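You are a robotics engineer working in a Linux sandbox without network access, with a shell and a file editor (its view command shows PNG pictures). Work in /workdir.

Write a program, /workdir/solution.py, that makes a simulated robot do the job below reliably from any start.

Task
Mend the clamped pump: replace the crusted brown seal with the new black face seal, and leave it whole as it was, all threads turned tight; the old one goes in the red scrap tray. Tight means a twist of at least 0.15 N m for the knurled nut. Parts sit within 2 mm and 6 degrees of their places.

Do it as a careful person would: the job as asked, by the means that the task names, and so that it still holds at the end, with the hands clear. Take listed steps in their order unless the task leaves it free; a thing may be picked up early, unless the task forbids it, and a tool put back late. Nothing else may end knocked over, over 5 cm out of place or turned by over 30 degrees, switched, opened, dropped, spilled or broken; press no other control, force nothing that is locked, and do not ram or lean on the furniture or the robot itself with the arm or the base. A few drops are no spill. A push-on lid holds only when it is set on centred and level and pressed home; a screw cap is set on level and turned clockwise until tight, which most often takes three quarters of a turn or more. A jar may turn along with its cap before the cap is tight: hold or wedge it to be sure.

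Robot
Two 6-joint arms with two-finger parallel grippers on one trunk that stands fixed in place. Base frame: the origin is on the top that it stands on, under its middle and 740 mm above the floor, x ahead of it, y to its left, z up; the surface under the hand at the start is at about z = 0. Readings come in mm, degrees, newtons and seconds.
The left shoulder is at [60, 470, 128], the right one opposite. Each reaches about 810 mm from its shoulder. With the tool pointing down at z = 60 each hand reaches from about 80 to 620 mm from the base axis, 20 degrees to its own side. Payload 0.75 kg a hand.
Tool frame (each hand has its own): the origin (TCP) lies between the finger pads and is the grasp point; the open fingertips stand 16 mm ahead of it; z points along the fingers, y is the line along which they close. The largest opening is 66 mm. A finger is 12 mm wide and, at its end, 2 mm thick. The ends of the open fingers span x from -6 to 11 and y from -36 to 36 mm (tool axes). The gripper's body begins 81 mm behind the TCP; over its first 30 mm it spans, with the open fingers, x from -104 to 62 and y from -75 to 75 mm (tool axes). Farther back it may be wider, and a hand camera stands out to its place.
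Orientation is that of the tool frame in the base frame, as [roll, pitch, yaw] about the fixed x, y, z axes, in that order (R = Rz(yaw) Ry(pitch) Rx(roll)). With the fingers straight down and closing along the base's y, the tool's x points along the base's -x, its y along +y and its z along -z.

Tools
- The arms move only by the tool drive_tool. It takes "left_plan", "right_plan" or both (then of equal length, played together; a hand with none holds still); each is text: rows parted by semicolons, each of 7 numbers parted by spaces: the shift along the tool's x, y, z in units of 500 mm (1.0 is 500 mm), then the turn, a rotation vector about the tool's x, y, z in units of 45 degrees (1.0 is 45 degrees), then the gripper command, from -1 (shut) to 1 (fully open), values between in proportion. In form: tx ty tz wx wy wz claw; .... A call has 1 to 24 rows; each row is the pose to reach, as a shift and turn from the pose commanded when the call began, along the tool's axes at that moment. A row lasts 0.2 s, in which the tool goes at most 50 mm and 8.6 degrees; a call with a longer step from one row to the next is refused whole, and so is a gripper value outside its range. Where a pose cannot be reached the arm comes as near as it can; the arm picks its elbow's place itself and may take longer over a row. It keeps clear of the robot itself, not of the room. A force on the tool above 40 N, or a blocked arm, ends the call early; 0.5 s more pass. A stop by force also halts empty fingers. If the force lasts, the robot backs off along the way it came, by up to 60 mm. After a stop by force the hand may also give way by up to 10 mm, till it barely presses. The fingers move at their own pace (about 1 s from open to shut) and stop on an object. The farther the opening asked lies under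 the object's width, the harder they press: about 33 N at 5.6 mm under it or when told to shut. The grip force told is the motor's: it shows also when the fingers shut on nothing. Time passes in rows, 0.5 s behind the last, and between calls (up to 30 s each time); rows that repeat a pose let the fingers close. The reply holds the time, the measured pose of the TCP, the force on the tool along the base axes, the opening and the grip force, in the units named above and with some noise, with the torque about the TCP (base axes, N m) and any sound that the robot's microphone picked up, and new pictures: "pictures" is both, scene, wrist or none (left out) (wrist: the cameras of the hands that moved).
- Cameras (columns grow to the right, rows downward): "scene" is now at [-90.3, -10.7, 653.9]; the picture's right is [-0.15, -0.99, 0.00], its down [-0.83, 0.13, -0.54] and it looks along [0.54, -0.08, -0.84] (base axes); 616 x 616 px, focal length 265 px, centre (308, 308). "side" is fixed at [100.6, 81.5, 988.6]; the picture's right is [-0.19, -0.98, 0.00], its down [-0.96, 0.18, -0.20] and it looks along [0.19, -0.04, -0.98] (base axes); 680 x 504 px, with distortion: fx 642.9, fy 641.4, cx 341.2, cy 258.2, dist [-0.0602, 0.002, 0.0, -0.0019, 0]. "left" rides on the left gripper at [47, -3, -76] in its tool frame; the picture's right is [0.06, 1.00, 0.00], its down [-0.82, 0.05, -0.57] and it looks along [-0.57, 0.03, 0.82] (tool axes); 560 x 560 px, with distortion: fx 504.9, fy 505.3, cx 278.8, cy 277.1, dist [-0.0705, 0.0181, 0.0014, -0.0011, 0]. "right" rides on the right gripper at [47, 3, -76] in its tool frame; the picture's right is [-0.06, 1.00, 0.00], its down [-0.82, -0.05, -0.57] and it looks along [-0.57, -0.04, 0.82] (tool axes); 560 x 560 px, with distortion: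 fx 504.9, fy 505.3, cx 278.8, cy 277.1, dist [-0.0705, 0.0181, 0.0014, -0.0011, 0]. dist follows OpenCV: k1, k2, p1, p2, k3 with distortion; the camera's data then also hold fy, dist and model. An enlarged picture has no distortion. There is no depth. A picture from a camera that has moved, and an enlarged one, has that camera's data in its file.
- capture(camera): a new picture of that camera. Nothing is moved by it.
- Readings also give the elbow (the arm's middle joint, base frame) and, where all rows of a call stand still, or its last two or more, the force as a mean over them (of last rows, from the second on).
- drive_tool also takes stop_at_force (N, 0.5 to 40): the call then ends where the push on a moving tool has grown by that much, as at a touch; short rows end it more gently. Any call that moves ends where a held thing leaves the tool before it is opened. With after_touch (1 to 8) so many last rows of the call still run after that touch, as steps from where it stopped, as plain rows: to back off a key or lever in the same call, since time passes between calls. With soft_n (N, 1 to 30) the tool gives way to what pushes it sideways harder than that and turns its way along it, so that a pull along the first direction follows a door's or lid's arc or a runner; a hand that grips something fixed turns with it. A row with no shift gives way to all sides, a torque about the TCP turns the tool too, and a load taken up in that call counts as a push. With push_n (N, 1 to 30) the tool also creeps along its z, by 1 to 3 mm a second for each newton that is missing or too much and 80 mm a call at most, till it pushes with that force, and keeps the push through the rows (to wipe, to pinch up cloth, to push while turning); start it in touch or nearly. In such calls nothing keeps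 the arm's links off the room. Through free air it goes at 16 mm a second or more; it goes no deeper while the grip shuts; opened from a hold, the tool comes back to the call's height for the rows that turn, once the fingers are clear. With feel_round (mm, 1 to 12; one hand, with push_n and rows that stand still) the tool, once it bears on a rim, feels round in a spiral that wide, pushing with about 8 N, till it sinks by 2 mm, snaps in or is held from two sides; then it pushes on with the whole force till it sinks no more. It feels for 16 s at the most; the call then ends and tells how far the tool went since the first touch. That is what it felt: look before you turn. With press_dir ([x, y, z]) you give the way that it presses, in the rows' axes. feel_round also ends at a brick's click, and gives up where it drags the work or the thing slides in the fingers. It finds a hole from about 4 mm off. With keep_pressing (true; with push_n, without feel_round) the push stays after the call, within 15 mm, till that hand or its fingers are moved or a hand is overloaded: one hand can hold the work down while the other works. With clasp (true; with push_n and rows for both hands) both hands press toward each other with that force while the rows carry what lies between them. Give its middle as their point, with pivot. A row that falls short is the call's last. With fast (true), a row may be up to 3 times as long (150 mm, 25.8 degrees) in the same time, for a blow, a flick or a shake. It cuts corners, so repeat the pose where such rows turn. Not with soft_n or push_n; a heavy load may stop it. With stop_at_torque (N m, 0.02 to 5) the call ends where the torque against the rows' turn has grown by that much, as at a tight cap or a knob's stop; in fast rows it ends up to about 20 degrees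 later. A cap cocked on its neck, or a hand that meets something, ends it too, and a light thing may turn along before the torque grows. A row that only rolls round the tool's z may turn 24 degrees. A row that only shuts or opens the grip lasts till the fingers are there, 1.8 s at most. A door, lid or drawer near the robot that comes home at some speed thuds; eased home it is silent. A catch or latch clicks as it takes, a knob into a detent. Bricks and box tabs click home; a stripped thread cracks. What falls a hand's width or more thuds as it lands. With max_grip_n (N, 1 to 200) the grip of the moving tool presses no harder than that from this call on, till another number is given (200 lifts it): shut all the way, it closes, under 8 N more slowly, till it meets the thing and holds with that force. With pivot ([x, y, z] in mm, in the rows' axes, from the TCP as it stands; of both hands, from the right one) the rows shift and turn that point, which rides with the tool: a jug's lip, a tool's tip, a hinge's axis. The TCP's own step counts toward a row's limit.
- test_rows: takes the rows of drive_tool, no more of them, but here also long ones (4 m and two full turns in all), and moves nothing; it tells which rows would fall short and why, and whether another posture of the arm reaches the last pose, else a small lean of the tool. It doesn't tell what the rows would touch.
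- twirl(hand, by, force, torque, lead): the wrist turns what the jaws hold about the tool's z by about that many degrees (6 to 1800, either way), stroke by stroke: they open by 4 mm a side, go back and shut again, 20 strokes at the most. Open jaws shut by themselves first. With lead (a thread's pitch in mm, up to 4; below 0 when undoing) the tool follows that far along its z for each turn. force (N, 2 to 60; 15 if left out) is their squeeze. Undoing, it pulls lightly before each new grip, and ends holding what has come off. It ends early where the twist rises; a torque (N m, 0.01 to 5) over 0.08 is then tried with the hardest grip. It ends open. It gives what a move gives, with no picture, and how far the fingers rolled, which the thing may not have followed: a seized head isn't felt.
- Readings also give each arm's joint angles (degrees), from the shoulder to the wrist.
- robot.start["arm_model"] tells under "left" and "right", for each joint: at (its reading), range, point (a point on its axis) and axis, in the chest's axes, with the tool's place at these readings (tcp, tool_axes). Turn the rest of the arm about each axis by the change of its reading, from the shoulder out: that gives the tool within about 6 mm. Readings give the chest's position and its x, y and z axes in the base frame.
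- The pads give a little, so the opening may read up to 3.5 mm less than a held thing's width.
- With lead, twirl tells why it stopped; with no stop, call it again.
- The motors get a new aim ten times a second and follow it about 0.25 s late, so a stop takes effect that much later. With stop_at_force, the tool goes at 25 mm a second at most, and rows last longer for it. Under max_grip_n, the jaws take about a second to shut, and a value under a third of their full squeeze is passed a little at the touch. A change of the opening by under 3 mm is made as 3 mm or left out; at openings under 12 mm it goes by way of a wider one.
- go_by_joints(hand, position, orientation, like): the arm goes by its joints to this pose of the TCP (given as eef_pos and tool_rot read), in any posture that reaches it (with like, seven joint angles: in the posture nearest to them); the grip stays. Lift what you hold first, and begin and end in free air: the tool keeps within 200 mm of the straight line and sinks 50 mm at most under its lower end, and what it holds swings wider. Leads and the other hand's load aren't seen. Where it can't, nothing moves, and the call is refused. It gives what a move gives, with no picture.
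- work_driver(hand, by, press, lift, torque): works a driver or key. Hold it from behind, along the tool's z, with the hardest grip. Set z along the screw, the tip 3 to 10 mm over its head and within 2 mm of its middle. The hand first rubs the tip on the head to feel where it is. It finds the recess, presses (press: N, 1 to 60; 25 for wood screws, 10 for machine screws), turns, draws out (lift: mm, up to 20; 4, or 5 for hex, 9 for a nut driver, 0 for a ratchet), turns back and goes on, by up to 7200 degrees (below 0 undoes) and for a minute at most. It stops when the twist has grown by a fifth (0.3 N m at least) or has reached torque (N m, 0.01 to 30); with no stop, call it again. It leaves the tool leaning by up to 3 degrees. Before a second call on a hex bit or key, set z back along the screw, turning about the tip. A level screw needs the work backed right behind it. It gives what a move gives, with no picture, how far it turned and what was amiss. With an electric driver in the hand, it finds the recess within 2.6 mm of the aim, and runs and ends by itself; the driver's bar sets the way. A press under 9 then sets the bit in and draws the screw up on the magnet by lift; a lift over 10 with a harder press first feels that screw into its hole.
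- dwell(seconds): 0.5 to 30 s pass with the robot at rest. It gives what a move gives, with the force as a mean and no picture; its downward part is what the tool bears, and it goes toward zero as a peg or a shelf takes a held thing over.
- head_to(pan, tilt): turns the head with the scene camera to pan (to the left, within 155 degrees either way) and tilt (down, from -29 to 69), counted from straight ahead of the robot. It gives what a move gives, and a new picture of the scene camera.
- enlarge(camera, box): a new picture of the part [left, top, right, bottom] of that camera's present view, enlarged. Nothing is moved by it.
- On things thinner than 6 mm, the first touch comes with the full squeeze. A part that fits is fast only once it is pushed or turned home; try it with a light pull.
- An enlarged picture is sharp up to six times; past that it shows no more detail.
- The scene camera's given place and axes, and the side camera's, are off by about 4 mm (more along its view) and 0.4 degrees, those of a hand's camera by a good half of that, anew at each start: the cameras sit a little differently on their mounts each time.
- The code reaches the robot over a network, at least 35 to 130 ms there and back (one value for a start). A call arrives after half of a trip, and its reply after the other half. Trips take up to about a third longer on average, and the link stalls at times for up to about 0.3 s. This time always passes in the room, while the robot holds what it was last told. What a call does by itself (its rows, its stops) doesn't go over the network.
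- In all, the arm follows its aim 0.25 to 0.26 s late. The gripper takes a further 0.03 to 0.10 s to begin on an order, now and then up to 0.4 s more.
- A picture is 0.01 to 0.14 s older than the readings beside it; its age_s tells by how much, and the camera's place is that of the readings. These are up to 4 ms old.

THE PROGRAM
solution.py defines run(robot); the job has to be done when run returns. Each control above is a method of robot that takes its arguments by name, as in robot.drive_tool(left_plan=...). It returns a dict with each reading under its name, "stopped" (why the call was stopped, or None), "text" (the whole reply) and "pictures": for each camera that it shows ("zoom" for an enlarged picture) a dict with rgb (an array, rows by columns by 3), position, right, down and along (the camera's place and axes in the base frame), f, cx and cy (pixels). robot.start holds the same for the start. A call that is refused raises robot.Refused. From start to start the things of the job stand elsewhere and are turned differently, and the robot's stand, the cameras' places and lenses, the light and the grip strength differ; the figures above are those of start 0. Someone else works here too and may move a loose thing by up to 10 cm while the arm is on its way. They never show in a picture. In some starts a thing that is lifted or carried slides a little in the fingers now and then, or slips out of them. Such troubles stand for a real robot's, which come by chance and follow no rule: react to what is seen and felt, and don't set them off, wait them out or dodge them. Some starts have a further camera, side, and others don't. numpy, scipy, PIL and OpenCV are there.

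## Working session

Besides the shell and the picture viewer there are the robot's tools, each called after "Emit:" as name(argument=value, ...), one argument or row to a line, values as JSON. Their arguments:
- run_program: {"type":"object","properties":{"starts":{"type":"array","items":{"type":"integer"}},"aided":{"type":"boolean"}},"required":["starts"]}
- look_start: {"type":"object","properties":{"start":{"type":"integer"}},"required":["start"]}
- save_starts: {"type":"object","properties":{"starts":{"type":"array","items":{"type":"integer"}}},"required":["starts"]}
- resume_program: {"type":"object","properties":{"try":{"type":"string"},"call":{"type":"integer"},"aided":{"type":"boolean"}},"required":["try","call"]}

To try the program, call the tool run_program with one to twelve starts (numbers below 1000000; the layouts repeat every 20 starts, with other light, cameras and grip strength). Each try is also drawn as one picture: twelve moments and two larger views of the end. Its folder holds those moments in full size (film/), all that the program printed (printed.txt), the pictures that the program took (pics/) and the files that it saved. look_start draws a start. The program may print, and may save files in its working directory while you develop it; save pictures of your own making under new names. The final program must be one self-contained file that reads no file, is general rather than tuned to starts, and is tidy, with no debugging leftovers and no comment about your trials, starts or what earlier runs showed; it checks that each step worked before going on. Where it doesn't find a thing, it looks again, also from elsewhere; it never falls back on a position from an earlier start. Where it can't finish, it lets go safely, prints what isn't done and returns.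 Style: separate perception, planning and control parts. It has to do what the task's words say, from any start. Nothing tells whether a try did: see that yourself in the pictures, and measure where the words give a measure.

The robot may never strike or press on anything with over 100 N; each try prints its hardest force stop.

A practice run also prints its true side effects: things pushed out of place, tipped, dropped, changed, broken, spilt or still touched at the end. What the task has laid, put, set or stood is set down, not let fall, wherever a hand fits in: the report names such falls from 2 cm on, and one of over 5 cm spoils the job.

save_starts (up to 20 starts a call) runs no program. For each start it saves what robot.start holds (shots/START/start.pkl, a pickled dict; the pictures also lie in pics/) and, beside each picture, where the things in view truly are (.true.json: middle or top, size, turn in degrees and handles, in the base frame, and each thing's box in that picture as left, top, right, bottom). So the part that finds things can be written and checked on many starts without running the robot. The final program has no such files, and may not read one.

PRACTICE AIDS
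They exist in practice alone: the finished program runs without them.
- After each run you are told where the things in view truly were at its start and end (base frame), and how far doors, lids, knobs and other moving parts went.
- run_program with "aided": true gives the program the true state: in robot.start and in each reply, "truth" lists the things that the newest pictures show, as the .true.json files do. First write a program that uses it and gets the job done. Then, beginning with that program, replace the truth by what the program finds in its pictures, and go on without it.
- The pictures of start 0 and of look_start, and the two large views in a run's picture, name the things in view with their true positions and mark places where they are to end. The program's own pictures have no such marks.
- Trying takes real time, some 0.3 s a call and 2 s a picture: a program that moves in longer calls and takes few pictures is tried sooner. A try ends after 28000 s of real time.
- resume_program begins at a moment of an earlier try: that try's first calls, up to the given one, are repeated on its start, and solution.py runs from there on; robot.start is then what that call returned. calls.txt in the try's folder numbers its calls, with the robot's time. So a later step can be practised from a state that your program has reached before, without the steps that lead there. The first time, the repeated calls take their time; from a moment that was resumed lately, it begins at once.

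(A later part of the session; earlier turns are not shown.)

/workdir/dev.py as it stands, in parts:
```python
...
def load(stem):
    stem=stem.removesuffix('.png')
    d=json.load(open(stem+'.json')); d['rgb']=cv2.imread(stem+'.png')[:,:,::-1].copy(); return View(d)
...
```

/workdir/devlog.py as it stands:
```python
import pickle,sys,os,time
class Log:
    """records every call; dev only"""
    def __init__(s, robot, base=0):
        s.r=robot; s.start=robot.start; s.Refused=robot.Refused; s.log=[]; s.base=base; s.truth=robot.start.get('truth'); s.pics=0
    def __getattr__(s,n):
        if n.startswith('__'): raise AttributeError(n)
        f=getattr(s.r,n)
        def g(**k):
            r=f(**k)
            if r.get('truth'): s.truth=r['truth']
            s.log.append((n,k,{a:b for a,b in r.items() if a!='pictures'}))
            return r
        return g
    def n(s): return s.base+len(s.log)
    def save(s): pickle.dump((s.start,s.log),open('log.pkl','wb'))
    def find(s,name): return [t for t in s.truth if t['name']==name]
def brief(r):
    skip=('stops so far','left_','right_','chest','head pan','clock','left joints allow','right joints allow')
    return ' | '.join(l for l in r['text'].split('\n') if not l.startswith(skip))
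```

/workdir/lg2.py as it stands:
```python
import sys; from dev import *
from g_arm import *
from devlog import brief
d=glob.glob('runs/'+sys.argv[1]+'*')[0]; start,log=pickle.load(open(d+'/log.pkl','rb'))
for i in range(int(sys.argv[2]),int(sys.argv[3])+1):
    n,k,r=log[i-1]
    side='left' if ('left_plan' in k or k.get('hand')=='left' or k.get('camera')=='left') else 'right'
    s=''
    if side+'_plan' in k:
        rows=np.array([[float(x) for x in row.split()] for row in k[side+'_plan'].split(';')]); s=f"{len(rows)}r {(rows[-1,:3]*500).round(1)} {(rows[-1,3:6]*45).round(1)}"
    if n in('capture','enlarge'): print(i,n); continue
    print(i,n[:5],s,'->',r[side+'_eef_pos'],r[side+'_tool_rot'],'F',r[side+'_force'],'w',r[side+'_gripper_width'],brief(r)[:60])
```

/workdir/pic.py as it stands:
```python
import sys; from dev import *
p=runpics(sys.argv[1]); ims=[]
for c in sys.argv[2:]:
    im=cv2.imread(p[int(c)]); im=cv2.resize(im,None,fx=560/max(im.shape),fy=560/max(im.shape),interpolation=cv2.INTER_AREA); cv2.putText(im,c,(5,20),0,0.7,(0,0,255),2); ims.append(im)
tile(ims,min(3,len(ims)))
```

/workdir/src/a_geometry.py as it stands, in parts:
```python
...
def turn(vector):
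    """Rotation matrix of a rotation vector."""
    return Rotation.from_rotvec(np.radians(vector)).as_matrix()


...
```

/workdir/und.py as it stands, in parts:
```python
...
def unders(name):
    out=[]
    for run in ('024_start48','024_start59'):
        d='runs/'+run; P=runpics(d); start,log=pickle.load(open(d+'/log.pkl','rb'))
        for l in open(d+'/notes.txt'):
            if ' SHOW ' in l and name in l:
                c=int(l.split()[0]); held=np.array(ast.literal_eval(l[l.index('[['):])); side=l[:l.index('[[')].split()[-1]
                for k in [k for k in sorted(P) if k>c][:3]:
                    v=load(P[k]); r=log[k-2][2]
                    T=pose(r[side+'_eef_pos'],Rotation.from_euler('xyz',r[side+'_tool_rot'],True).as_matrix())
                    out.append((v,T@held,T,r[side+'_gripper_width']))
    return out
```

```bash
cd /workdir && sed -n 284,318p runs/027_start74/notes.txt; python3 lg2.py 027_start74 396 414; grep -h "  lower" -B40 runs/02[3-7]*/notes.txt | awk '/STEP/{s=$0} /held impeller/{h=1} /held (new|old|housing|left|right)/{h=0} /  lower/{if(h) print $4}' | sort -n | uniq -c | tr '\n' ' '
```

```text
379 658   at left [260. 380. 291.] [ 0.9  0.  -0.6]
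381 658  plan impeller left 9.5 final from [239.61 288.47   0.  ] to [130.36 104.18  86.  ] az -15 -45 tilt -32
383 665   at left [235. 290.  57.] [-0.1 -0.6  0.8]
384 665       locate impeller 0.88 213 [ 1.86 -0.72 -0.74  0.12 -0.69  0.18] 0
386 667       locate impeller 0.8 205 [ 1.21  0.02 -0.99 -0.2  -0.03 -0.28] 0
390 673   grip 11.9 32.6 -99
392 675       regard impeller 0.8 149 [-0.67  0.22 -0.52  0.52  0.21 -8.35] 0
392 675   held impeller [13.03  0.44 28.65] tilt 0.7 w 11.9
394 682   at left [127. 107. 144.] [ 1.1 -0.7  0.6]
395 682       regard impeller 0.74 134 [ 0.63 -0.52 -0.35  0.26 -0.2   0.24] 1
395 682       regard impeller 0.75 137 [ 0.72 -0.55 -0.44  0.4  -0.3   0.23] 1
395 682       regard impeller 0.75 135 [ 0.03 -0.01 -0.03  0.   -0.03 -0.  ] 0
395 682   held impeller [12.54  0.4  29.39] tilt 0.3 w 11.9
395 682       fix open 0.87 195 [ 0.1   0.8   0.63  0.18 -0.09  0.08] 0
397 684       regard impeller 0.73 134 [ 0.09 -0.15 -0.17 -0.07  0.01 -1.15] 0
397 684       regard impeller 0.71 130 [-0.03 -0.09 -0.13  0.06  0.34 -0.23] 0
397 684       regard impeller 0.74 137 [ 0.11 -0.1  -0.01 -0.41 -0.34 -1.23] 0
397 684   held impeller [12.49  0.33 29.63] tilt 0.2 w 11.9
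397 684       fix open 0.81 173 [ 0.19  0.15  0.26 -0.05  0.05 -0.09] 0
402 690       regard impeller 0.72 131 [ 0.02 -0.01 -0.    0.02 -0.07 -0.21] 0
402 690       regard impeller 0.7 131 [ 0.06 -0.06  0.16 -0.62 -0.38  1.37] 0
402 690       regard impeller 0.74 135 [-0.01  0.04 -0.13  0.52  0.18 -0.84] 1
402 690   held impeller [12.47  0.34 29.64] tilt 0.2 w 11.9
402 690       fix open 0.8 172 [ 0.12 -0.14 -0.04 -0.04  0.03 -0.  ] 0
405 695   lower 10.7 [-0.34 -0.91 10.73 -0.36 -0.24 -0.17] [-1.1, -2.3, 6.2]
406 696   press 6 [125.91 106.43 128.46] 32.5 [-0.5, -3.4, 13.8]
407 698   press 10 [125.91 106.43 128.46] 32.6 [-1.8, -5.8, 19.5]
408 698   press 14 [125.91 106.45 128.45] 32.7 [0.8, -5.2, 20.6]
409 699   press 18 [125.81 106.46 128.44] 32.8 [-1.5, -7.0, 28.6]
410 700   press 22 [125.81 106.56 128.43] 32.8 [-0.4, -4.0, 27.7]
411 701   press 26 [125.72 106.57 128.32] 32.9 [-2.3, -9.1, 34.4]
415 706       fix open 0.68 113 [ 0.   -0.   -0.11 -0.02  0.04 -0.12] 0
415 706       locate impeller 0.4 98 [  4.24   4.77   4.21  -0.59   1.57 -20.24] 1
415 706 TROUBLE the impeller is not where it was
417 713   at left [260. 380. 291.] [ 0.2 -0.8  0.4]
396 drive 6r [6.3 0.2 7. ] [0.2 0.1 0.2] -> [134.6, 103.9, 132.7] [178.8, 32.9, 142.5] F [1.6, 2.9, -2.3] w 11.9 
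397 capture
398 drive 4r [-0.5 -0.2 -0.6] [-0.5 -0.  -0.9] -> [134.9, 103.3, 134.8] [178.7, 32.8, 143.5] F [0.4, 0.6, -1.1] w 11.9 
399 drive 4r [ 0.1 -0.3  0.1] [ 0.1 -0.1  0. ] -> [135.4, 102.2, 134.7] [178.8, 33.3, 143.4] F [0.2, -2.7, 1.1] w 11.9 
400 drive 4r [ 0.4 -0.1 -0.1] [ 0.   0.1 -0. ] -> [135.0, 103.3, 133.7] [178.7, 33.2, 143.3] F [1.5, -2.4, -1.4] w 11.9 
401 drive 4r [-0.1 -0.3 -0.2] [ 0.1  0.  -0. ] -> [134.2, 102.7, 134.2] [178.8, 33.2, 143.2] F [-0.4, -0.7, -0.9] w 11.9 
402 capture
403 drive 5r [ 1.8 -0.1  3.2] [-0.   0.1 -0.3] -> [134.0, 103.1, 129.9] [179.0, 33.1, 143.7] F [0.3, -0.2, -1.5] w 11.9 
404 drive 5r [ 1.9 -0.1  3. ] [ 0. -0.  0.] -> [133.8, 102.6, 128.1] [178.9, 33.0, 143.4] F [-0.3, 2.0, -0.4] w 11.9 
405 drive 5r [ 1.9 -0.1  3. ] [ 0. -0.  0.] -> [134.0, 101.6, 128.1] [179.2, 33.5, 143.6] F [-1.1, -2.3, 6.2] w 11.9 
406 drive 3r [8.8 3.9 6.5] [-1.5  1.2  0.9] -> [134.0, 101.6, 128.1] [179.1, 33.5, 143.3] F [-0.5, -3.4, 13.8] w 11.9 
407 drive 2r [3.5 1.4 2.7] [-0.4  0.5  0.4] -> [134.0, 101.6, 128.1] [179.1, 33.6, 143.3] F [-1.8, -5.8, 19.5] w 11.9 
408 drive 2r [3.5 1.4 2.7] [-0.5  0.5  0.1] -> [134.0, 101.6, 128.1] [179.0, 33.7, 143.1] F [0.8, -5.2, 20.6] w 11.9 
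409 drive 2r [3.5 1.4 2.7] [-0.4  0.5  0.3] -> [133.9, 101.6, 128.1] [178.8, 33.8, 142.8] F [-1.5, -7.0, 28.6] w 11.9 
410 drive 2r [3.5 1.3 2.7] [-0.5  0.5  0.4] -> [133.9, 101.7, 128.1] [178.8, 33.8, 142.7] F [-0.4, -4.0, 27.7] w 11.9 
411 drive 2r [3.5 1.4 2.8] [-0.4  0.5  0.2] -> [133.8, 101.7, 128.0] [178.6, 33.9, 142.5] F [-2.3, -9.1, 34.4] w 11.9 
412 drive 4r [-28.1  -9.9 -25.4] [ 3.8 -4.5 -1.3] -> [133.4, 101.9, 128.0] [178.6, 33.8, 142.4] F [0.7, 0.3, -1.7] w 11.9 
413 drive 2r [0. 0. 0.] [0. 0. 0.] -> [133.4, 101.8, 128.1] [178.7, 33.9, 142.6] F [0.1, -0.6, -0.2] w 22.9 
414 drive 6r [ -6.9   0.3 -11. ] [ 0.   0.  -0.1] -> [133.5, 101.5, 141.9] [178.8, 33.9, 142.8] F [1.8, 2.6, -2.7] w 22.9 
      1 -2.3       2 -0.9       2 -0.8       1 -0.7       2 -0.6       4 -0.5       5 -0.4       2 -0.3       3 -0.2       3 -0.1       2 -0.0       1 0.0       3 0.1       2 0.2       6 0.3       1 0.4       2 0.5       2 0.6       3 0.7       2 0.8       1 1.0       2 1.1       1 1.2       1 1.4       5 1.5       3 1.6       4 1.7       1 1.8       1 1.9       2 2.0       1 2.1       1 9.6       1 10.7       1 11.1       2 11.3       5 11.5       2 11.7       1 11.8       6 11.9       1 12.0       3 12.1       2 12.2       1 12.4       2 12.5 
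```

```bash
cd /workdir && python3 pic.py 027_start74 395 402 415 && cat lg3.py && cat dev.py | head -80
```

```text
import sys; from dev import *
from g_arm import *
from devlog import brief
d=glob.glob('runs/'+sys.argv[1]+'*')[0]; start,log=pickle.load(open(d+'/log.pkl','rb'))
for i in range(int(sys.argv[2]),min(len(log),int(sys.argv[3]))+1):
    n,k,r=log[i-1]
    side='left' if ('left_plan' in k or k.get('hand')=='left' or k.get('camera')=='left') else 'right'
    s=''
    if side+'_plan' in k:
        rows=np.array([[float(x) for x in row.split()] for row in k[side+'_plan'].split(';')]); s=f"{len(rows)}r {(rows[-1,:3]*500).round(1)}"
    if n in('capture','enlarge'):
        print(i,n[:3],[(t['centre'],t['yaw'],t['tilt']) for t in r.get('truth') or [] if t['name'] in ('knurled nut','pump housing') and t['centre'][2]>50]); continue
    if len(sys.argv)>4 and r[side+'_grasp_force']<5: continue
    print(i,n[:5],s,r[side+'_eef_pos'],'j6',r[side+'_joint angles'][-1],'F',r[side+'_force'],'T',r[side+'_wrist_torque'][2],'w',r[side+'_gripper_width'],brief(r)[:50])
import sys,json,pickle,glob,os,time
sys.path.insert(0,'/workdir/src')
from d_fitting import *
np.set_printoptions(precision=2, suppress=True, linewidth=170)
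def load(stem):
    stem=stem.removesuffix('.png')
    d=json.load(open(stem+'.json')); d['rgb']=cv2.imread(stem+'.png')[:,:,::-1].copy(); return View(d)
def overlay(view, items, scale=2, screens=(), crop=None, gamma=0.7):
    im=(255*(view.rgb[:,:,::-1]/255.)**gamma).astype(np.uint8)
    im=cv2.resize(im,None,fx=scale,fy=scale,interpolation=cv2.INTER_CUBIC)
    for shape,frame in items:
        pts,px,n=visible_edges(view,shape,frame,screens)
        if len(px)==0: continue
        off,st=view.crossings(px,n,3); hit=((abs(off)<1.3)&(st>0.2)).any(1)
        for p,h in zip(px,hit):
            q=((p+0.5)*scale-0.5)*16
            cv2.circle(im,(int(q[0]),int(q[1])),14,(0,255,0) if h else (0,0,255),-1,cv2.LINE_AA,4)
    if crop is not None: im=im[crop[1]*scale:crop[3]*scale,crop[0]*scale:crop[2]*scale]
    return im
def tile(ims,cols,out='/workdir/v/m.jpg'):
    h=max(i.shape[0] for i in ims); w=max(i.shape[1] for i in ims)
    ims=[np.pad(i,((0,h-i.shape[0]),(0,w-i.shape[1]),(0,0))) for i in ims]
    while len(ims)%cols: ims.append(np.zeros_like(ims[0]))
    cv2.imwrite(out,np.vstack([np.hstack(ims[k:k+cols]) for k in range(0,len(ims),cols)]),[cv2.IMWRITE_JPEG_QUALITY,90])
def bundle(build, params, views, frames, free, reaches=(6,4,3,3), slack=[30]*3+[10]*3, screens=None, psig=3.0):
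    """refine shape parameters + poses. build(params)->Shape or list per view"""
    params=dict(params); p0=dict(params); frames=list(frames)
    for reach in reaches:
        shape=build(params)
        H=np.eye(len(free))/psig**2; g=np.array([p0[k]-params[k] for k in free])/psig**2
        alts=[]
        for k in free:
            alts.append(build({**params,k:params[k]+1e-3}))
        shares=[]
        for i,v in enumerate(views):
            sc=screens[i] if screens else ()
            sh=shape[i] if isinstance(shape,list) else shape
            sl=slack[i] if isinstance(slack[0],(list,np.ndarray)) else slack
            f=refine(v,sh,frames[i],sl,sc,reaches=(reach,reach)); frames[i]=f.frame; shares.append(f.share)
            eye=inverse(frames[i])[:3,3]; allp,_=sh.edges(eye)
            pts,px,n=visible_edges(v,sh,frames[i],sc)
            if len(pts)<8: continue
            idx=np.array([np.argmin(((allp-p)**2).sum(1)) for p in pts])
            off,st=v.crossings(px,n,reach); w=st*np.exp(-0.5*(off/(reach*0.4))**2); w/=w.sum(1,keepdims=True)+0.25
            W=w.sum(1); r=(w*off).sum(1)/np.maximum(W,1e-9)
            Jp=edge_jacobian(v,frames[i],pts,n); Jq=np.zeros((len(pts),len(free)))
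            for j,a in enumerate(alts):
                ap,_=(a[i] if isinstance(a,list) else a).edges(eye)
                if len(ap)!=len(allp): continue
                Jq[:,j]=((v.project(apply(frames[i],ap[idx]))-px)*n).sum(1)/1e-3
            A=Jp.T@(W[:,None]*Jp)+np.diag(1/np.array(sl,float)**2); B=Jp.T@(W[:,None]*Jq); Ai=np.linalg.inv(A)
            H+=Jq.T@(W[:,None]*Jq)-B.T@Ai@B; g+=Jq.T@(W*r)-B.T@Ai@(Jp.T@(W*r))
        d=np.linalg.solve(H,g)
        for k,x in zip(free,d): params[k]+=x
    sd=np.sqrt(np.diag(np.linalg.inv(H)))
    print('shares',np.array(shares)); print(' '.join(f'{k}={params[k]:.2f}({s:.2f})' for k,s in zip(free,sd)))
    return params,frames
def runpics(run):
    d=glob.glob(f'/workdir/runs/{run}*')[0] if not os.path.isdir(str(run)) else run
    files=sorted((f for f in glob.glob(d+'/pics/*.png') if not os.path.basename(f).startswith('000')),key=lambda f:int(os.path.basename(f).split('_')[0]))
    calls=[int(l.split()[0]) for l in open(d+'/calls.txt') if l.split()[-1] in('capture','enlarge','head_to')]
    return dict(zip(calls[len(calls)-len(files):],files))
def samples(runs,name,whos=('regard','locate','find_part')):
    """(view, fit record, screens) for fits of a part"""
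    out=[]
    for d in sorted(sum([glob.glob('/workdir/runs/'+a+'*') for a in runs],[])):
        P=runpics(d); seen=set()
        for f in pickle.load(open(d+'/fits.pkl','rb')):
            if f['name']==name and f['who'] in whos and f['n'] not in seen and f['n'] in P:
                seen.add(f['n']); f['file']=P[f['n']]; f['side']=P[f['n']].split('_')[-1][:-4]; f['run']=d; out.append(f)
    return out
def opened(f):
    v=load(f['file']); v.eye=f['eye']
    if f['side']!='zoom':
        cam,w=f['cams'][f['side']]; v.screens=[(finger_shape(w),inverse(cam))]
    return v
def zoomed(v,shape,frame,size=420,dots=True):
    px=v.project(apply(frame,shape.skin)); c=(px.min(0)+px.max(0))/2; h=int(np.ptp(px,axis=0).max()*0.6); sc=max(1,round(size/(2*h)))
    x0,y0=np.clip((c-h).astype(int),0,np.maximum(v.size-2*h,0))
    im=overlay(v,[(shape,frame)] if dots else [],sc,v.screens,(x0,y0,x0+2*h,y0+2*h))
```

View /workdir/v/m.jpg

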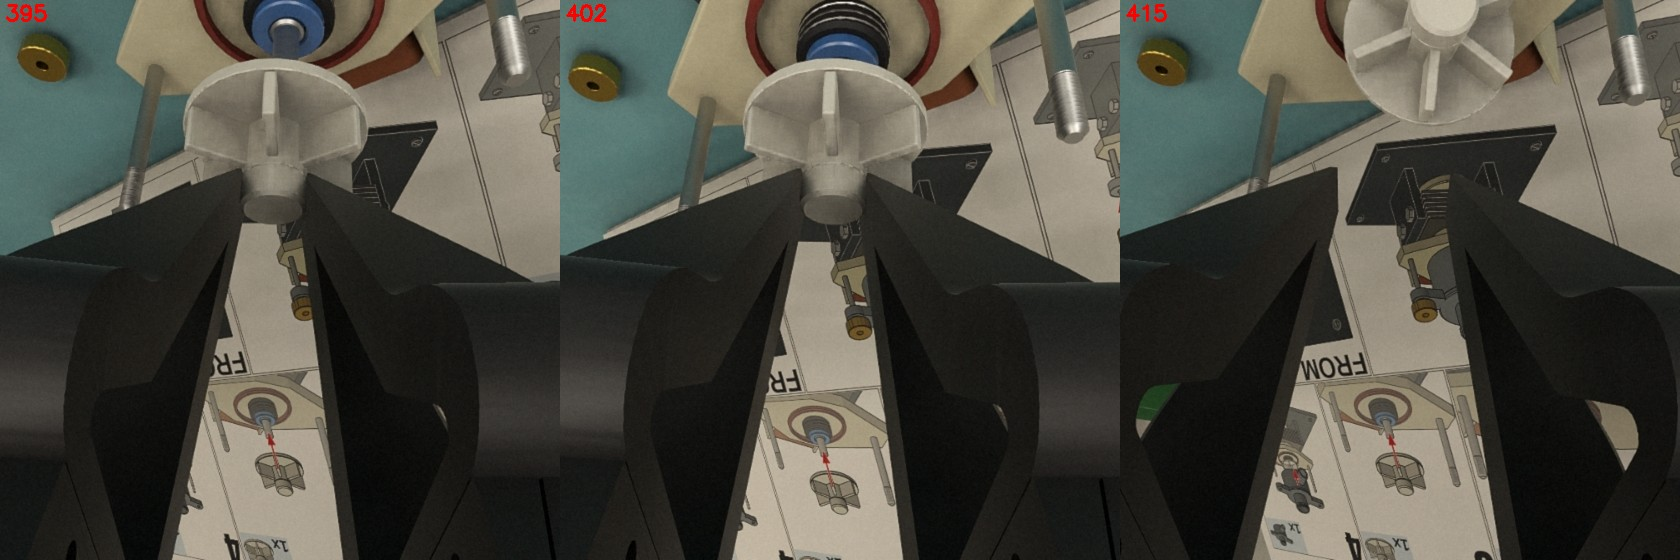

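```bash
cd /workdir && for f in runs/02[3-7]*/notes.txt; do awk -v f=$f '/plan impeller/{p=$0} /held impeller/{h=1} /held (new|old|housing|left|right)/{h=0} /STEP/{st=$4} /  lower/{if(h && st=="put_on") {n=split(p,a," "); out=out " " $4 "(t" a[n] ")"}} END{print f, out}' $f; done | sed 's#runs/##; s#/notes.txt##'
```

```text
023_start48 
023_start49  11.5(t0)
023_start50  0.7(t-8)
023_start51  11.3(t0)
023_start52  11.5(t-8)
023_start53  1.5(t0)
023_start54  1.1(t-8)
023_start55  1.7(t0)
023_start56  9.6(t0)
023_start57  1.4(t0)
023_start58  11.9(t-8) 12.2(t-8) 12.0(t-8) 12.1(t-8) 0.0(t-8) 1.0(t-8)
023_start59  1.5(t0)
024_start48  11.9(t0) 2.0(t0)
024_start59 
025_start59  0.8(t0)
025_start60  1.7(t-8)
025_start70  11.3(t0)
026_start60  12.5(t-16) 0.5(t-16)
026_start61  2.1(t0)
026_start62  2.0(t0)
026_start63  1.7(t0)
026_start64 
026_start65  1.5(t0)
026_start66  11.5(t0) 1.8(t0)
026_start67  -0.3(t-8)
026_start68  11.9(t0) 0.1(t0)
026_start69  1.9(t0)
026_start71  1.1(t0)
026_start72  1.5(t-8)
027_start64  1.2(t8)
027_start71  11.7(t0) 11.7(t0) 11.5(t0) 11.9(t0) 1.7(t0)
027_start73  12.5(t0) 1.6(t0)
027_start74  10.7(t-32)
027_start75  11.5(t0)
027_start76 
027_start77  1.5(t0)
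027_start78  12.4(t-8) 11.9(t-8) 11.8(t-8) 12.1(t-8) -0.4(t-8) 1.6(t-8)
027_start79 
027_start80  11.1(t-8)
027_start81  12.1(t0) 1.6(t0)
027_start82  12.2(t0) 11.9(t0) -0.4(t0)
```

```bash
cd /workdir && for r in 027_start75 027_start80 023_start56 023_start51 027_start71 027_start78 023_start58; do echo == $r; awk '/STEP/{st=$4 $5} {if(st ~ /put_on.*impeller/ && ($3=="lower" || $3=="press" || $3=="TROUBLE" || $3=="TEXT" || $3=="plan" || $3=="seek" || $3=="DROP")) print}' runs/$r/notes.txt | cut -c1-150; done
```

```text
== 027_start75
488 898  plan impeller left 0.1 final from [180.73 179.69   0.03] to [287.02  96.31  86.  ] az -90 -75 tilt 0
510 930   lower 11.5 [-0.38 -0.7  11.48 -0.26 -0.16  0.1 ] [-0.5, -0.4, 5.7]
511 932   press 6 [287.49  93.2  123.74] 1.1 [-0.1, -0.4, 1.3]
512 933   press 10 [287.55  93.06 117.45] 1.5 [1.7, -3.0, 8.7]
513 934    TEXT drive_tool heard: snap
513 934   press 14 [287.64  93.36 115.86] 1.5 [4.5, -7.0, 21.8]
== 027_start80
309 554  plan impeller left 1.1 final from [261.66 158.06  -0.07] to [339.51   5.07  86.  ] az -60 -60 tilt -8
335 595   lower 11.1 [ 0.7  -1.94 11.13 -0.56 -0.16  0.02] [2.8, -3.0, 1.6]
336 597   press 6 [340.39   4.11 121.67] 8.6 [1.0, -1.8, 5.5]
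337 598    TEXT drive_tool heard: snap
337 598   press 10 [340.11   5.   117.03] 7.9 [-2.7, 5.1, 9.8]
== 023_start56
324 551  plan impeller right 0.2 final from [300.13 -79.62   0.  ] to [184.78  -4.43  86.  ] az 90 105 tilt 0
343 580   lower 9.6 [-0.08  1.01  9.62  0.51 -0.14 -0.12] [0.7, 2.0, 1.7]
344 582   press 6 [183.98  -1.87 121.04] 1.2 [1.7, 3.9, 5.2]
345 583   press 10 [183.89  -2.08 116.39] 1.5 [2.6, 7.6, 14.6]
346 584   press 14 [183.79  -2.07 116.2 ] 1.5 [3.3, 10.2, 20.6]
347 585    TEXT drive_tool heard: snap
347 585   press 18 [183.8   -1.87 115.1 ] 1.5 [3.8, 11.0, 25.2]
== 023_start51
327 563  plan impeller left 0.5 final from [259.4  179.71   0.03] to [336.12  50.91  86.  ] az -105 -105 tilt 0
351 600   lower 11.3 [ 0.03  0.02 11.28 -0.65 -0.45  0.1 ] [-6.8, 9.5, -2.7]
352 602   press 6 [335.15  48.82 121.81] 0.7 [2.3, -2.8, 4.8]
353 603   press 10 [334.86  49.02 117.01] 0.7 [5.0, -7.5, 12.1]
354 604    TEXT drive_tool heard: snap
354 604   press 14 [335.07  49.04 116.01] 1.2 [7.6, -11.0, 21.2]
== 027_start71
329 581  plan impeller left 1.0 final from [262.2  179.12   0.  ] to [335.94  53.55  86.  ] az 28 -15 tilt 0
355 623   lower 11.7 [ 0.09  0.06 11.66 -0.37 -0.4   0.13] [0.8, 0.7, 1.8]
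367 639   lower 11.7 [ 0.59 -0.2  11.69 -0.31 -0.38  0.21] [3.5, -4.8, 7.3]
376 651   lower 11.5 [-0.48  1.33 11.49 -0.35 -0.22 -0.  ] [-5.6, 7.2, -2.6]
377 652   press 6 [337.06  54.44 129.3 ] 1.5 [-0.8, 1.8, 8.8]
378 653   press 10 [337.16  54.44 128.49] 1.6 [1.9, -2.3, 13.5]
379 654   press 14 [337.06  54.55 128.29] 1.7 [1.1, -1.5, 16.4]
380 655   press 18 [334.36  54.84 124.6 ] 1.2 [0.8, -1.1, 18.1]
381 656   press 22 [334.15  54.97 124.48] 1.5 [9.7, -15.1, 31.2]
385 662 TROUBLE the impeller is not home
390 666  plan impeller left 0.3 final from [335.94  53.55  87.59] to [335.94  53.55  86.  ] az -80 -75 tilt 0
412 699   lower 11.9 [ 0.27 -0.27 11.9  -0.29 -0.32 -0.02] [-0.8, -0.4, 0.4]
439 735   lower 1.7 [-0.19  0.26  1.71 -0.39 -0.27 -0.04] [-4.8, 7.9, -2.7]
440 737   press 6 [336.37  51.65 117.2 ] 0.5 [1.1, -2.7, 11.8]
441 738   press 10 [336.45  51.87 117.17] 0.6 [4.2, -4.9, 16.4]
442 739    TEXT drive_tool heard: snap
442 739   press 14 [336.36  51.87 116.48] 1.0 [1.0, -2.5, 15.6]
== 027_start78
357 624  plan impeller left 0.6 final from [200.36 159.36  -0.14] to [135.4  -51.67  86.  ] az -60 -75 tilt -8
376 653   lower 12.4 [ 0.07 -1.38 12.42 -0.83 -0.06 -0.  ] [0.0, 0.6, 4.2]
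387 668   lower 11.9 [-0.22  0.07 11.94 -0.35 -0.04 -0.12] [0.7, -3.2, 6.0]
393 677   lower 11.8 [-0.01  0.19 11.85 -0.29 -0.08 -0.07] [1.1, -0.6, 0.5]
399 685   lower 12.1 [ 0.11 -0.2  12.08 -0.37 -0.09  0.  ] [1.3, -6.9, 6.4]
400 687 TROUBLE the impeller doesn't go on
412 711   lower -0.4 [ 0.43  0.25 -0.38 -0.43 -0.06 -0.12] [-1.0, 1.3, 3.5]
422 728   seek impeller [243.31  39.03   0.  ] 5 found [242.08  39.63   5.42] tilt 0 mounted False
425 734  plan impeller left 1.4 final from [242.05  39.63   0.  ] to [135.4  -51.67  86.  ] az -90 -135 tilt -8
448 771   lower 1.6 [-0.26  0.08  1.57 -0.19  0.06  0.03] [1.3, -3.5, 7.3]
449 772   press 6 [135.34 -50.98 118.56] 9.1 [-0.5, 2.9, 6.7]
450 774   press 10 [135.24 -51.07 118.37] 9.1 [2.1, -8.9, 17.6]
451 775   press 14 [135.23 -51.05 118.26] 9.1 [1.5, -7.6, 19.1]
452 776    TEXT drive_tool heard: snap
452 776   press 18 [135.2  -51.24 117.17] 9.1 [3.7, -14.5, 23.8]
== 023_start58
314 524  plan impeller left 0.6 final from [180.63 178.75  -0.01] to [141.49 -50.54  86.  ] az -60 -75 tilt -8
316 528 TROUBLE the impeller is not where it was
320 532  plan impeller left 1.1 final from [261.97 239.96   0.  ] to [141.49 -50.54  86.  ] az -97 -105 tilt -8
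344 568   lower 11.9 [-0.14 -2.37 11.94 -0.83 -0.03  0.2 ] [0.2, -3.0, 3.7]
369 598   lower 12.2 [ 0.05 -0.   12.16 -0.3  -0.08  0.03] [2.0, -5.9, 3.2]
388 621   lower 12.0 [ 0.46 -0.02 11.97 -0.13 -0.08 -0.14] [1.9, -3.2, 3.8]
406 643   lower 12.1 [-0.05 -0.28 12.13 -0.19  0.01  0.14] [-0.9, 1.7, 3.1]
407 644 TROUBLE the impeller doesn't go on
412 656   lower 0.0 [ 0.25 -0.72  0.01 -0.26  0.1   0.21] [-1.1, 0.6, 11.6]
419 664  plan impeller left 1.5 final from [243.12 160.67   0.  ] to [141.49 -50.54  86.  ] az -90 -75 tilt -8
437 694   lower 1.0 [ 0.15 -0.01  0.98 -0.46 -0.03 -0.04] [0.5, -4.9, 8.8]
438 695   press 6 [141.97 -51.62 116.64] 9.4 [0.2, -2.1, 10.0]
439 696   press 10 [141.86 -51.33 116.64] 9.4 [0.9, -6.6, 17.1]
440 698    TEXT drive_tool heard: snap
440 698   press 14 [141.85 -51.24 115.55] 9.5 [1.2, -10.1, 18.5]
```

```bash
cd /workdir && for k in "new seal" housing nut; do echo "$k: "; for f in runs/02[3-7]*/notes.txt; do awk -v k="$k" '/  held /{h=($0 ~ k)} /STEP/{st=$4} /  lower/{if(h && st=="put_on") printf "%s ", $4}' $f; done | tr ' ' '\n' | sort -n | tr '\n' ' '; echo; done; python3 lg2.py 027_start71 350 381 | cut -c1-150
```

```text
new seal: 
-1.8 -0.6 -0.5 -0.5 -0.5 -0.4 -0.4 -0.4 -0.3 -0.3 -0.3 -0.1 -0.1 -0.0 -0.0 0.0 0.0 0.1 0.1 0.1 0.1 0.1 0.2 0.3 0.3 0.3 0.4 0.4 0.4 0.4 0.4 0.7 0.7 0.7 1.0 10.5 10.7 10.8 11.1 11.2 11.4 
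housing: 
-0.5 -0.4 -0.2 -0.1 -0.0 0.0 0.1 0.1 0.1 0.1 0.1 0.1 0.2 0.2 0.2 0.2 0.2 0.2 0.2 0.2 0.2 0.2 0.2 0.2 0.3 0.3 0.3 0.3 0.4 0.4 0.4 0.4 0.4 0.4 0.5 0.6 0.6 3.4 
nut: 
2.3 2.5 2.8 2.9 3.0 3.2 3.3 3.6 3.8 3.9 3.9 3.9 3.9 4.0 4.0 4.0 4.1 4.2 4.2 4.2 4.2 4.2 4.2 4.3 4.3 4.3 4.4 4.4 4.4 4.4 4.4 4.5 4.5 4.5 4.5 4.5 4.6 4.6 4.6 4.6 4.7 4.7 4.7 4.7 4.7 4.7 4.8 4.8 4.8 4.9 4.9 4.9 4.9 4.9 5.0 5.0 5.0 5.1 5.2 5.2 5.2 5.2 5.3 5.4 5.4 5.5 7.8 
350 capture
351 drive 4r [0.  0.  0.3] [-0.   0.1 -0.1] -> [339.2, 48.8, 131.7] [178.6, 0.5, 165.2] F [3.3, -3.8, 1.8] w 11.2 
352 capture
353 drive 5r [ 0.  -0.2  3.2] [-0. -0.  0.] -> [339.3, 49.1, 127.9] [178.5, 0.6, 165.1] F [0.1, -0.3, -0.3] w 11.2 
354 drive 5r [ 0.  -0.1  3.5] [0. 0. 0.] -> [339.5, 48.8, 126.1] [178.6, 0.7, 165.1] F [1.7, -1.4, 0.5] w 11.2 
355 drive 5r [ 0.  -0.1  3.5] [0. 0. 0.] -> [339.3, 48.8, 126.0] [178.8, 1.0, 165.3] F [0.8, 0.7, 1.8] w 11.5 
356 drive 5r [ -0.1   0.4 -14.1] [-0.  -0.  -0.1] -> [339.0, 49.8, 136.0] [178.5, 0.3, 165.3] F [-3.9, 6.1, -5.0] w 11.2 
357 drive 5r [ 0.  -0.1  4. ] [0. 0. 0.] -> [338.6, 48.4, 132.9] [178.6, 0.6, 165.3] F [4.2, -5.8, 2.3] w 11.2 
358 capture
359 drive 4r [-0.1  0.   0.2] [ 0.  -0.1  0.1] -> [338.6, 48.7, 131.1] [178.6, 0.6, 165.3] F [-1.3, 1.7, -1.3] w 11.2 
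360 drive 4r [-0.2  0.  -0.2] [-0.  -0.   0.1] -> [338.9, 48.4, 133.0] [178.6, 0.7, 164.9] F [1.8, -2.5, -0.3] w 11.2 
361 drive 4r [0.2 0.2 0.3] [-0.  0. -0.] -> [340.0, 49.2, 131.0] [178.6, 0.7, 165.1] F [0.5, -1.7, 0.3] w 11.2 
362 drive 4r [ 0.2 -0.2 -0.2] [-0.  0.  0.] -> [340.0, 49.1, 131.1] [178.6, 0.7, 165.1] F [5.7, -8.8, 2.9] w 11.2 
363 drive 4r [ 0.2 -0.2 -0.1] [-0.  0.  0.] -> [339.1, 48.7, 131.0] [178.6, 0.7, 165.0] F [5.1, -7.3, 2.0] w 11.2 
364 capture
365 drive 5r [ 0.  -0.1  3.8] [-0.  -0.1 -0.2] -> [338.9, 49.1, 125.9] [178.6, 0.8, 165.4] F [4.9, -6.3, 0.2] w 11.2 
366 drive 4r [ 0.  -0.1  3.5] [0. 0. 0.] -> [339.2, 48.8, 126.1] [178.6, 0.9, 165.1] F [1.2, -1.7, 0.8] w 11.2 
367 drive 6r [ 0.  -0.1  3.5] [0. 0. 0.] -> [339.7, 48.5, 126.1] [178.8, 1.2, 165.4] F [3.5, -4.8, 7.3] w 11.5 
368 drive 5r [ -0.2   0.4 -14.9] [-0.  -0.  -0.1] -> [338.9, 49.2, 134.9] [178.3, 0.5, 165.0] F [-1.6, 2.8, -3.1] w 11.2 
369 drive 4r [ 0.  -0.1  4. ] [0. 0. 0.] -> [339.9, 47.6, 133.9] [178.7, 0.9, 165.3] F [5.1, -6.4, 3.3] w 11.2 
370 capture
371 drive 4r [ 1.5  0.4 -1.2] [ 0.2 -1.1 -1. ] -> [338.6, 48.3, 133.2] [178.8, 1.8, 166.2] F [2.5, -3.6, -0.4] w 11.2 
372 drive 4r [ 0.2  0.2 -0. ] [-0. -0.  0.] -> [337.9, 49.4, 133.7] [178.8, 1.9, 166.2] F [3.1, -4.4, 1.1] w 11.2 
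373 capture
374 drive 5r [ 0.3 -0.1  3.2] [ 0.  -0.3  0.2] -> [337.6, 49.6, 129.9] [178.9, 2.3, 166.1] F [6.4, -7.4, 2.3] w 11.2 
375 drive 5r [ 0.1 -0.1  3.5] [0. 0. 0.] -> [337.4, 50.4, 128.0] [178.8, 2.3, 166.0] F [6.0, -9.7, 5.9] w 11.5 
376 drive 5r [ 0.1 -0.1  3.5] [0. 0. 0.] -> [337.3, 50.5, 128.1] [179.1, 2.5, 166.0] F [-5.6, 7.2, -2.6] w 11.5 
377 drive 4r [ 4.3  3.4 15.2] [-1.5  1.7  0.1] -> [337.5, 50.5, 127.8] [179.1, 2.5, 166.0] F [-0.8, 1.8, 8.8] w 11.5 
378 drive 2r [1.  0.7 5.4] [-0.5  0.5  0. ] -> [337.6, 50.5, 127.0] [179.1, 2.6, 166.0] F [1.9, -2.3, 13.5] w 11.5 
379 drive 3r [1.  0.6 5.9] [-0.5  0.5  0. ] -> [337.5, 50.6, 126.8] [179.2, 2.6, 166.0] F [1.1, -1.5, 16.4] w 11.5 
380 drive 2r [1.2 0.7 5.4] [-0.4  0.5  0. ] -> [334.8, 50.9, 123.1] [178.9, 2.2, 165.8] F [0.8, -1.1, 18.1] w 11.5 
381 drive 3r [3.7 0.1 8.6] [-0.8  0.9  0.2] -> [334.6, 51.0, 123.0] [179.1, 2.4, 165.8] F [9.7, -15.1, 31.2] w 11.5 
```

```bash
cd /workdir && cat > t12.py <<'E'
from dev import *
import re
for d in sorted(glob.glob('runs/02[3-7]*')):
    start,log=pickle.load(open(d+'/log.pkl','rb'))
    imp0=None
    for n,k,r in log:
        for t in r.get('truth') or []:
            if 'impeller' in t['name'] and imp0 is None: imp0=t
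    st='';h=False;last=0
    for l in open(d+'/notes.txt'):
        a=l.split()
        if len(a)<4: continue
        if a[2]=='STEP': st=a[3]
        if a[2]=='held': h=a[3]=='impeller'; last=int(a[0])
        if a[2]=='lower' and h and st=='put_on' and float(a[3])>0.6:
            r=log[last-1][2]; ts=[t for t in r.get('truth') or [] if 'impeller' in t['name']]
            if ts:
                t=ts[0]; side=log[last-1][1]['camera']; yaw=r[side+'_tool_rot'][2] if side+'_tool_rot' in r else log[last-2][2][side+'_tool_rot'][2]
                off=np.array(t['centre'][:2])-imp0['centre'][:2]
                off=turn(-yaw*Z)[:2,:2]@off
                print(d[5:],a[3],'truth off (tool xy)',off,'tilt',t['tilt'],'end',l[l.index('['):l.index(']')][:13])
E
python3 t12.py
```

```text
023_start49 11.5 truth off (tool xy) [-0.73  0.68] tilt 0 end [ 0.53 -0.38 
023_start50 0.7 truth off (tool xy) [0. 0.] tilt 1 end [-0.27 -0.19 
023_start51 11.3 truth off (tool xy) [-0.96 -0.27] tilt 0 end [ 0.03  0.02 
023_start52 11.5 truth off (tool xy) [0. 0.] tilt 1 end [ 0.11 -0.36 
023_start53 1.5 truth off (tool xy) [0. 0.] tilt 0 end [ 0.23  0.41 
023_start54 1.1 truth off (tool xy) [0. 0.] tilt 0 end [ 0.11 -0.11 
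023_start55 1.7 truth off (tool xy) [0. 0.] tilt 0 end [-0.31 -0.27 
023_start56 9.6 truth off (tool xy) [ 0.97 -0.26] tilt 1 end [-0.08  1.01 
023_start57 1.4 truth off (tool xy) [0. 0.] tilt 1 end [-0.21 -0.19 
023_start58 11.9 truth off (tool xy) [0. 0.] tilt 1 end [-0.14 -2.37 
023_start58 12.2 truth off (tool xy) [0. 0.] tilt 1 end [ 0.05 -0.   
023_start58 12.0 truth off (tool xy) [-0.96 -0.28] tilt 1 end [ 0.46 -0.02 
023_start58 12.1 truth off (tool xy) [-0.96 -0.27] tilt 1 end [-0.05 -0.28 
023_start58 1.0 truth off (tool xy) [0. 0.] tilt 0 end [ 0.15 -0.01 
023_start59 1.5 truth off (tool xy) [0. 0.] tilt 0 end [ 0.2   0.44 
024_start48 11.9 truth off (tool xy) [0. 0.] tilt 0 end [ 0.38 -0.55 
024_start48 2.0 truth off (tool xy) [0. 0.] tilt 0 end [-0.13 -0.33 
025_start59 0.8 truth off (tool xy) [0. 0.] tilt 0 end [ 0.43 -0.21 
025_start60 1.7 truth off (tool xy) [0. 0.] tilt 0 end [ 0.23  0.21 
025_start70 11.3 truth off (tool xy) [0. 0.] tilt 0 end [ 0.11 -0.54 
026_start60 12.5 truth off (tool xy) [-0.52 -0.85] tilt 1 end [ 0.65 -1.77 
026_start61 2.1 truth off (tool xy) [0. 0.] tilt 0 end [ 0.02  0.01 
026_start62 2.0 truth off (tool xy) [0. 0.] tilt 1 end [-0.05 -0.22 
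026_start63 1.7 truth off (tool xy) [0. 0.] tilt 0 end [-0.1   0.44 
026_start65 1.5 truth off (tool xy) [0. 0.] tilt 0 end [-0.17 -0.14 
026_start66 11.5 truth off (tool xy) [0. 0.] tilt 0 end [ 0.22 -0.91 
026_start66 1.8 truth off (tool xy) [0. 0.] tilt 0 end [-0.16 -0.04 
026_start68 11.9 truth off (tool xy) [0. 0.] tilt 0 end [-0.07 -0.96 
026_start69 1.9 truth off (tool xy) [0. 0.] tilt 0 end [-0.05  0.19 
026_start71 1.1 truth off (tool xy) [0. 0.] tilt 0 end [-0.12  0.48 
026_start72 1.5 truth off (tool xy) [0. 0.] tilt 1 end [-0.02  0.11 
027_start64 1.2 truth off (tool xy) [0. 0.] tilt 0 end [-0.15 -0.1  
027_start71 11.7 truth off (tool xy) [0. 0.] tilt 1 end [ 0.09  0.06 
027_start71 11.7 truth off (tool xy) [0. 0.] tilt 1 end [ 0.59 -0.2  
027_start71 11.5 truth off (tool xy) [0.97 0.24] tilt 2 end [-0.48  1.33 
027_start71 11.9 truth off (tool xy) [0. 0.] tilt 0 end [ 0.27 -0.27 
027_start71 1.7 truth off (tool xy) [0. 0.] tilt 0 end [-0.19  0.26 
027_start73 12.5 truth off (tool xy) [0. 0.] tilt 0 end [ 0.37 -0.97 
027_start73 1.6 truth off (tool xy) [0. 0.] tilt 0 end [ 0.29  0.23 
027_start74 10.7 truth off (tool xy) [3.6 0.2] tilt 1 end [-0.34 -0.91 
027_start75 11.5 truth off (tool xy) [0. 0.] tilt 0 end [-0.38 -0.7  
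027_start77 1.5 truth off (tool xy) [0. 0.] tilt 0 end [-0.14 -0.04 
027_start78 12.4 truth off (tool xy) [0. 0.] tilt 0 end [ 0.07 -1.38 
027_start78 11.9 truth off (tool xy) [-0.96  0.28] tilt 1 end [-0.22  0.07 
027_start78 11.8 truth off (tool xy) [0. 0.] tilt 1 end [-0.01  0.19 
027_start78 12.1 truth off (tool xy) [0. 0.] tilt 0 end [ 0.11 -0.2  
027_start78 1.6 truth off (tool xy) [0. 0.] tilt 1 end [-0.26  0.08 
027_start80 11.1 truth off (tool xy) [0. 0.] tilt 1 end [ 0.7  -1.94 
027_start81 12.1 truth off (tool xy) [0. 0.] tilt 0 end [ 0.01  0.66 
027_start81 1.6 truth off (tool xy) [0. 0.] tilt 1 end [ 0.04 -0.08 
027_start82 12.2 truth off (tool xy) [0. 0.] tilt 0 end [ 0.42 -0.12 
027_start82 11.9 truth off (tool xy) [0. 0.] tilt 1 end [ 1.26 -1.36 
```

```bash
cd /workdir && for f in runs/02[3-7]*/notes.txt; do awk -v f=$f '/STEP/{st=$4} /  plan /{if(st=="put_on" || st=="scrap") print f, $0}' $f; done | sed 's#runs/##; s#/notes.txt##; s/from.*az/az/' | awk '{for(i=1;i<=NF;i++) if($i=="final"||$i=="relay") c=$(i-1); if(c>3.5) print}' | cut -c1-120
```

```text
023_start49 236 420  plan old seal left 7.3 final az -75 -90 tilt -24
023_start50 312 537  plan new seal right 3.8 final az 30 45 tilt 0
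023_start52 262 454  plan new seal right 4.5 final az 180 120 tilt 0
023_start55 235 398  plan old seal right 6.4 final az 75 90 tilt -24
023_start57 222 388  plan old seal right 4.5 final az 75 90 tilt -16
023_start58 447 706  plan housing left 4.0 final az -15 -15 tilt -8
023_start59 278 461  plan new seal left 4.3 final az 0 -60 tilt -8
024_start48 271 452  plan old seal left 4.9 final az -75 -90 tilt -16
024_start59 268 452  plan old seal right 3.7 final az 105 90 tilt -16
024_start59 321 536  plan new seal left inf final az 0 0 tilt -32
024_start59 323 536  plan new seal left inf final az 0 0 tilt -32
024_start59 325 536  plan new seal left inf final az 0 0 tilt -32
024_start59 327 536  plan new seal left inf final az 0 0 tilt -32
024_start59 329 536  plan new seal left inf final az 0 0 tilt -32
025_start59 266 453  plan new seal left 4.8 final az -165 -120 tilt -8
025_start59 277 472  plan new seal left 3.8 final az -90 -75 tilt -8
025_start60 284 497  plan new seal left 5.0 final az -90 -75 tilt -8
025_start60 361 611  plan housing right 4.4 final az 30 15 tilt -16
025_start60 404 671  plan housing right 5.5 final az 15 15 tilt -16
025_start60 411 682  plan housing right 5.5 final az 15 15 tilt -16
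025_start60 418 692  plan housing right 5.5 final az 15 15 tilt -16
025_start60 425 702  plan housing right 5.5 final az 15 15 tilt -16
025_start60 432 712  plan housing right 5.5 final az 15 15 tilt -16
026_start60 298 518  plan new seal left 5.0 final az 75 75 tilt 16
026_start60 384 645  plan housing right 4.4 final az 30 15 tilt -16
026_start62 217 377  plan old seal right 5.8 final az 59 45 tilt -16
026_start63 226 399  plan old seal left 8.0 final az -120 -90 tilt -24
026_start63 244 428  plan old seal left 8.7 final az -75 -90 tilt -24
026_start68 212 369  plan old seal left 5.2 final az -60 -75 tilt -16
026_start68 250 436  plan new seal left 4.8 final az 120 -75 tilt 16
026_start69 211 354  plan old seal left 7.1 final az -75 -75 tilt -16
026_start71 251 452  plan old seal right 5.8 final az 75 30 tilt -16
027_start64 270 492  plan new seal left 3.6 final az -90 -105 tilt -16
027_start71 248 457  plan old seal right 6.0 final az 75 30 tilt -16
027_start71 504 890  plan housing left 4.6 final az -120 0 tilt -16
027_start74 381 658  plan impeller left 9.5 final az -15 -45 tilt -32
027_start75 234 413  plan old seal right 6.2 final az 90 90 tilt -24
027_start77 246 436  plan old seal right 4.9 final az 75 90 tilt -16
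027_start78 309 548  plan new seal right 4.0 final az 165 45 tilt -8
027_start78 460 788  plan housing left 4.1 final az -15 -15 tilt -8
027_start78 523 885  plan left nut left 5.0 final az -105 -105 tilt -24
027_start80 269 492  plan new seal left 4.2 final az -90 -75 tilt -8
027_start80 344 608  plan housing left 4.0 final az -31 -15 tilt -16
027_start80 491 1129  plan housing left 5.1 final az 18 -15 tilt -16
027_start80 652 1397  plan right nut right 6.1 final az -165 -60 tilt 16
027_start81 463 834  plan housing left 10.5 final az -31 165 tilt 24
027_start82 241 417  plan old seal right 6.1 final az 60 30 tilt -16
027_start82 522 830  plan right nut right 5.8 final az 60 60 tilt -24
027_start82 547 870  plan right nut right 6.6 final az 60 105 tilt -24
```

```bash
cd /workdir && awk '/STEP/{st=$4} {if(st ~ /run_down|make_snug|tighten/ && ($3=="gauge" || $3=="rise" || $3=="TROUBLE" || $3=="TEXT" || $3=="STEP" || $3=="grip")) print}' runs/027_start77/notes.txt | cut -c1-130 | head -60; cat ga.py
```

```text
487 833 STEP run_down []
491 838   gauge 6.82
494 843   grip 19.7 17.7 -154
498 850   rise 5.13
500 854   gauge 5.09
502 857   grip 20.2 19.1 -154
506 864   rise 4.44
508 867   gauge 4.65
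510 870   grip 20.5 17.1 -155
514 878   rise 3.75
516 882   gauge 3.82
519 886   grip 20.2 19.6 -155
523 893   rise 3.07
525 897   gauge 3.33
527 900   grip 20.2 19.2 -155
531 907   rise 2.38
533 910   gauge 2.4
535 913   grip 20.5 18.9 -154
539 920   rise 1.69
541 924   gauge 1.73
543 927   grip 20.5 17.9 -154
547 934   rise 1.01
549 937   gauge 0.8
551 940   grip 20.5 17.8 -154
553 946    TEXT drive_tool stopped in row 14 (left hand): the held thing left the tool; the commanded pose is now the measured one
554 946 TROUBLE the left arm stopped: stopped in row 14 (left hand): the held thing left the tool; the commanded pose is now the m
563 965   gauge 2.02
566 970   grip 19.7 19.1 -154
568 974    TEXT drive_tool stopped in row 9 (left hand): the held thing left the tool; the commanded pose is now the measured one
569 974 TROUBLE the left arm stopped: stopped in row 9 (left hand): the held thing left the tool; the commanded pose is now the me
577 987   gauge 1.83
580 992   grip 21.1 19.1 -154
582 997    TEXT drive_tool stopped in row 14 (left hand): the held thing left the tool; the commanded pose is now the measured one
583 998 TROUBLE the left arm stopped: stopped in row 14 (left hand): the held thing left the tool; the commanded pose is now the m
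592 1016   gauge 1.72
594 1020   grip 20.2 19.5 -155
596 1025    TEXT drive_tool stopped in row 13 (left hand): the held thing left the tool; the commanded pose is now the measured on
597 1026 TROUBLE the left arm stopped: stopped in row 13 (left hand): the held thing left the tool; the commanded pose is now the 
606 1043   gauge 2.0
611 1051   grip 20.0 17.2 -154
613 1056    TEXT drive_tool stopped in row 14 (left hand): the held thing left the tool; the commanded pose is now the measured on
614 1057 TROUBLE the left arm stopped: stopped in row 14 (left hand): the held thing left the tool; the commanded pose is now the 
624 1076   gauge 0.65
626 1079   grip 19.7 17.3 -155
628 1084    TEXT drive_tool stopped in row 13 (left hand): the held thing left the tool; the commanded pose is now the measured on
629 1084 TROUBLE the left arm stopped: stopped in row 13 (left hand): the held thing left the tool; the commanded pose is now the 
629 1084 TROUBLE it didn't work in several tries
import sys,glob,re,pickle
for d in sorted(glob.glob('runs/'+sys.argv[1]+'*')):
    start,log=pickle.load(open(d+'/log.pkl','rb'))
    out=[]
    for l in open(d+'/notes.txt'):
        if 'STEP' in l and ('nut' in l and 'put_on' not in l): out.append('\n   '+l.split('STEP')[1].strip()[:32])
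        if ' gauge ' in l:
            out.append(l.split()[-1])
    print(d,' '.join(out))
```

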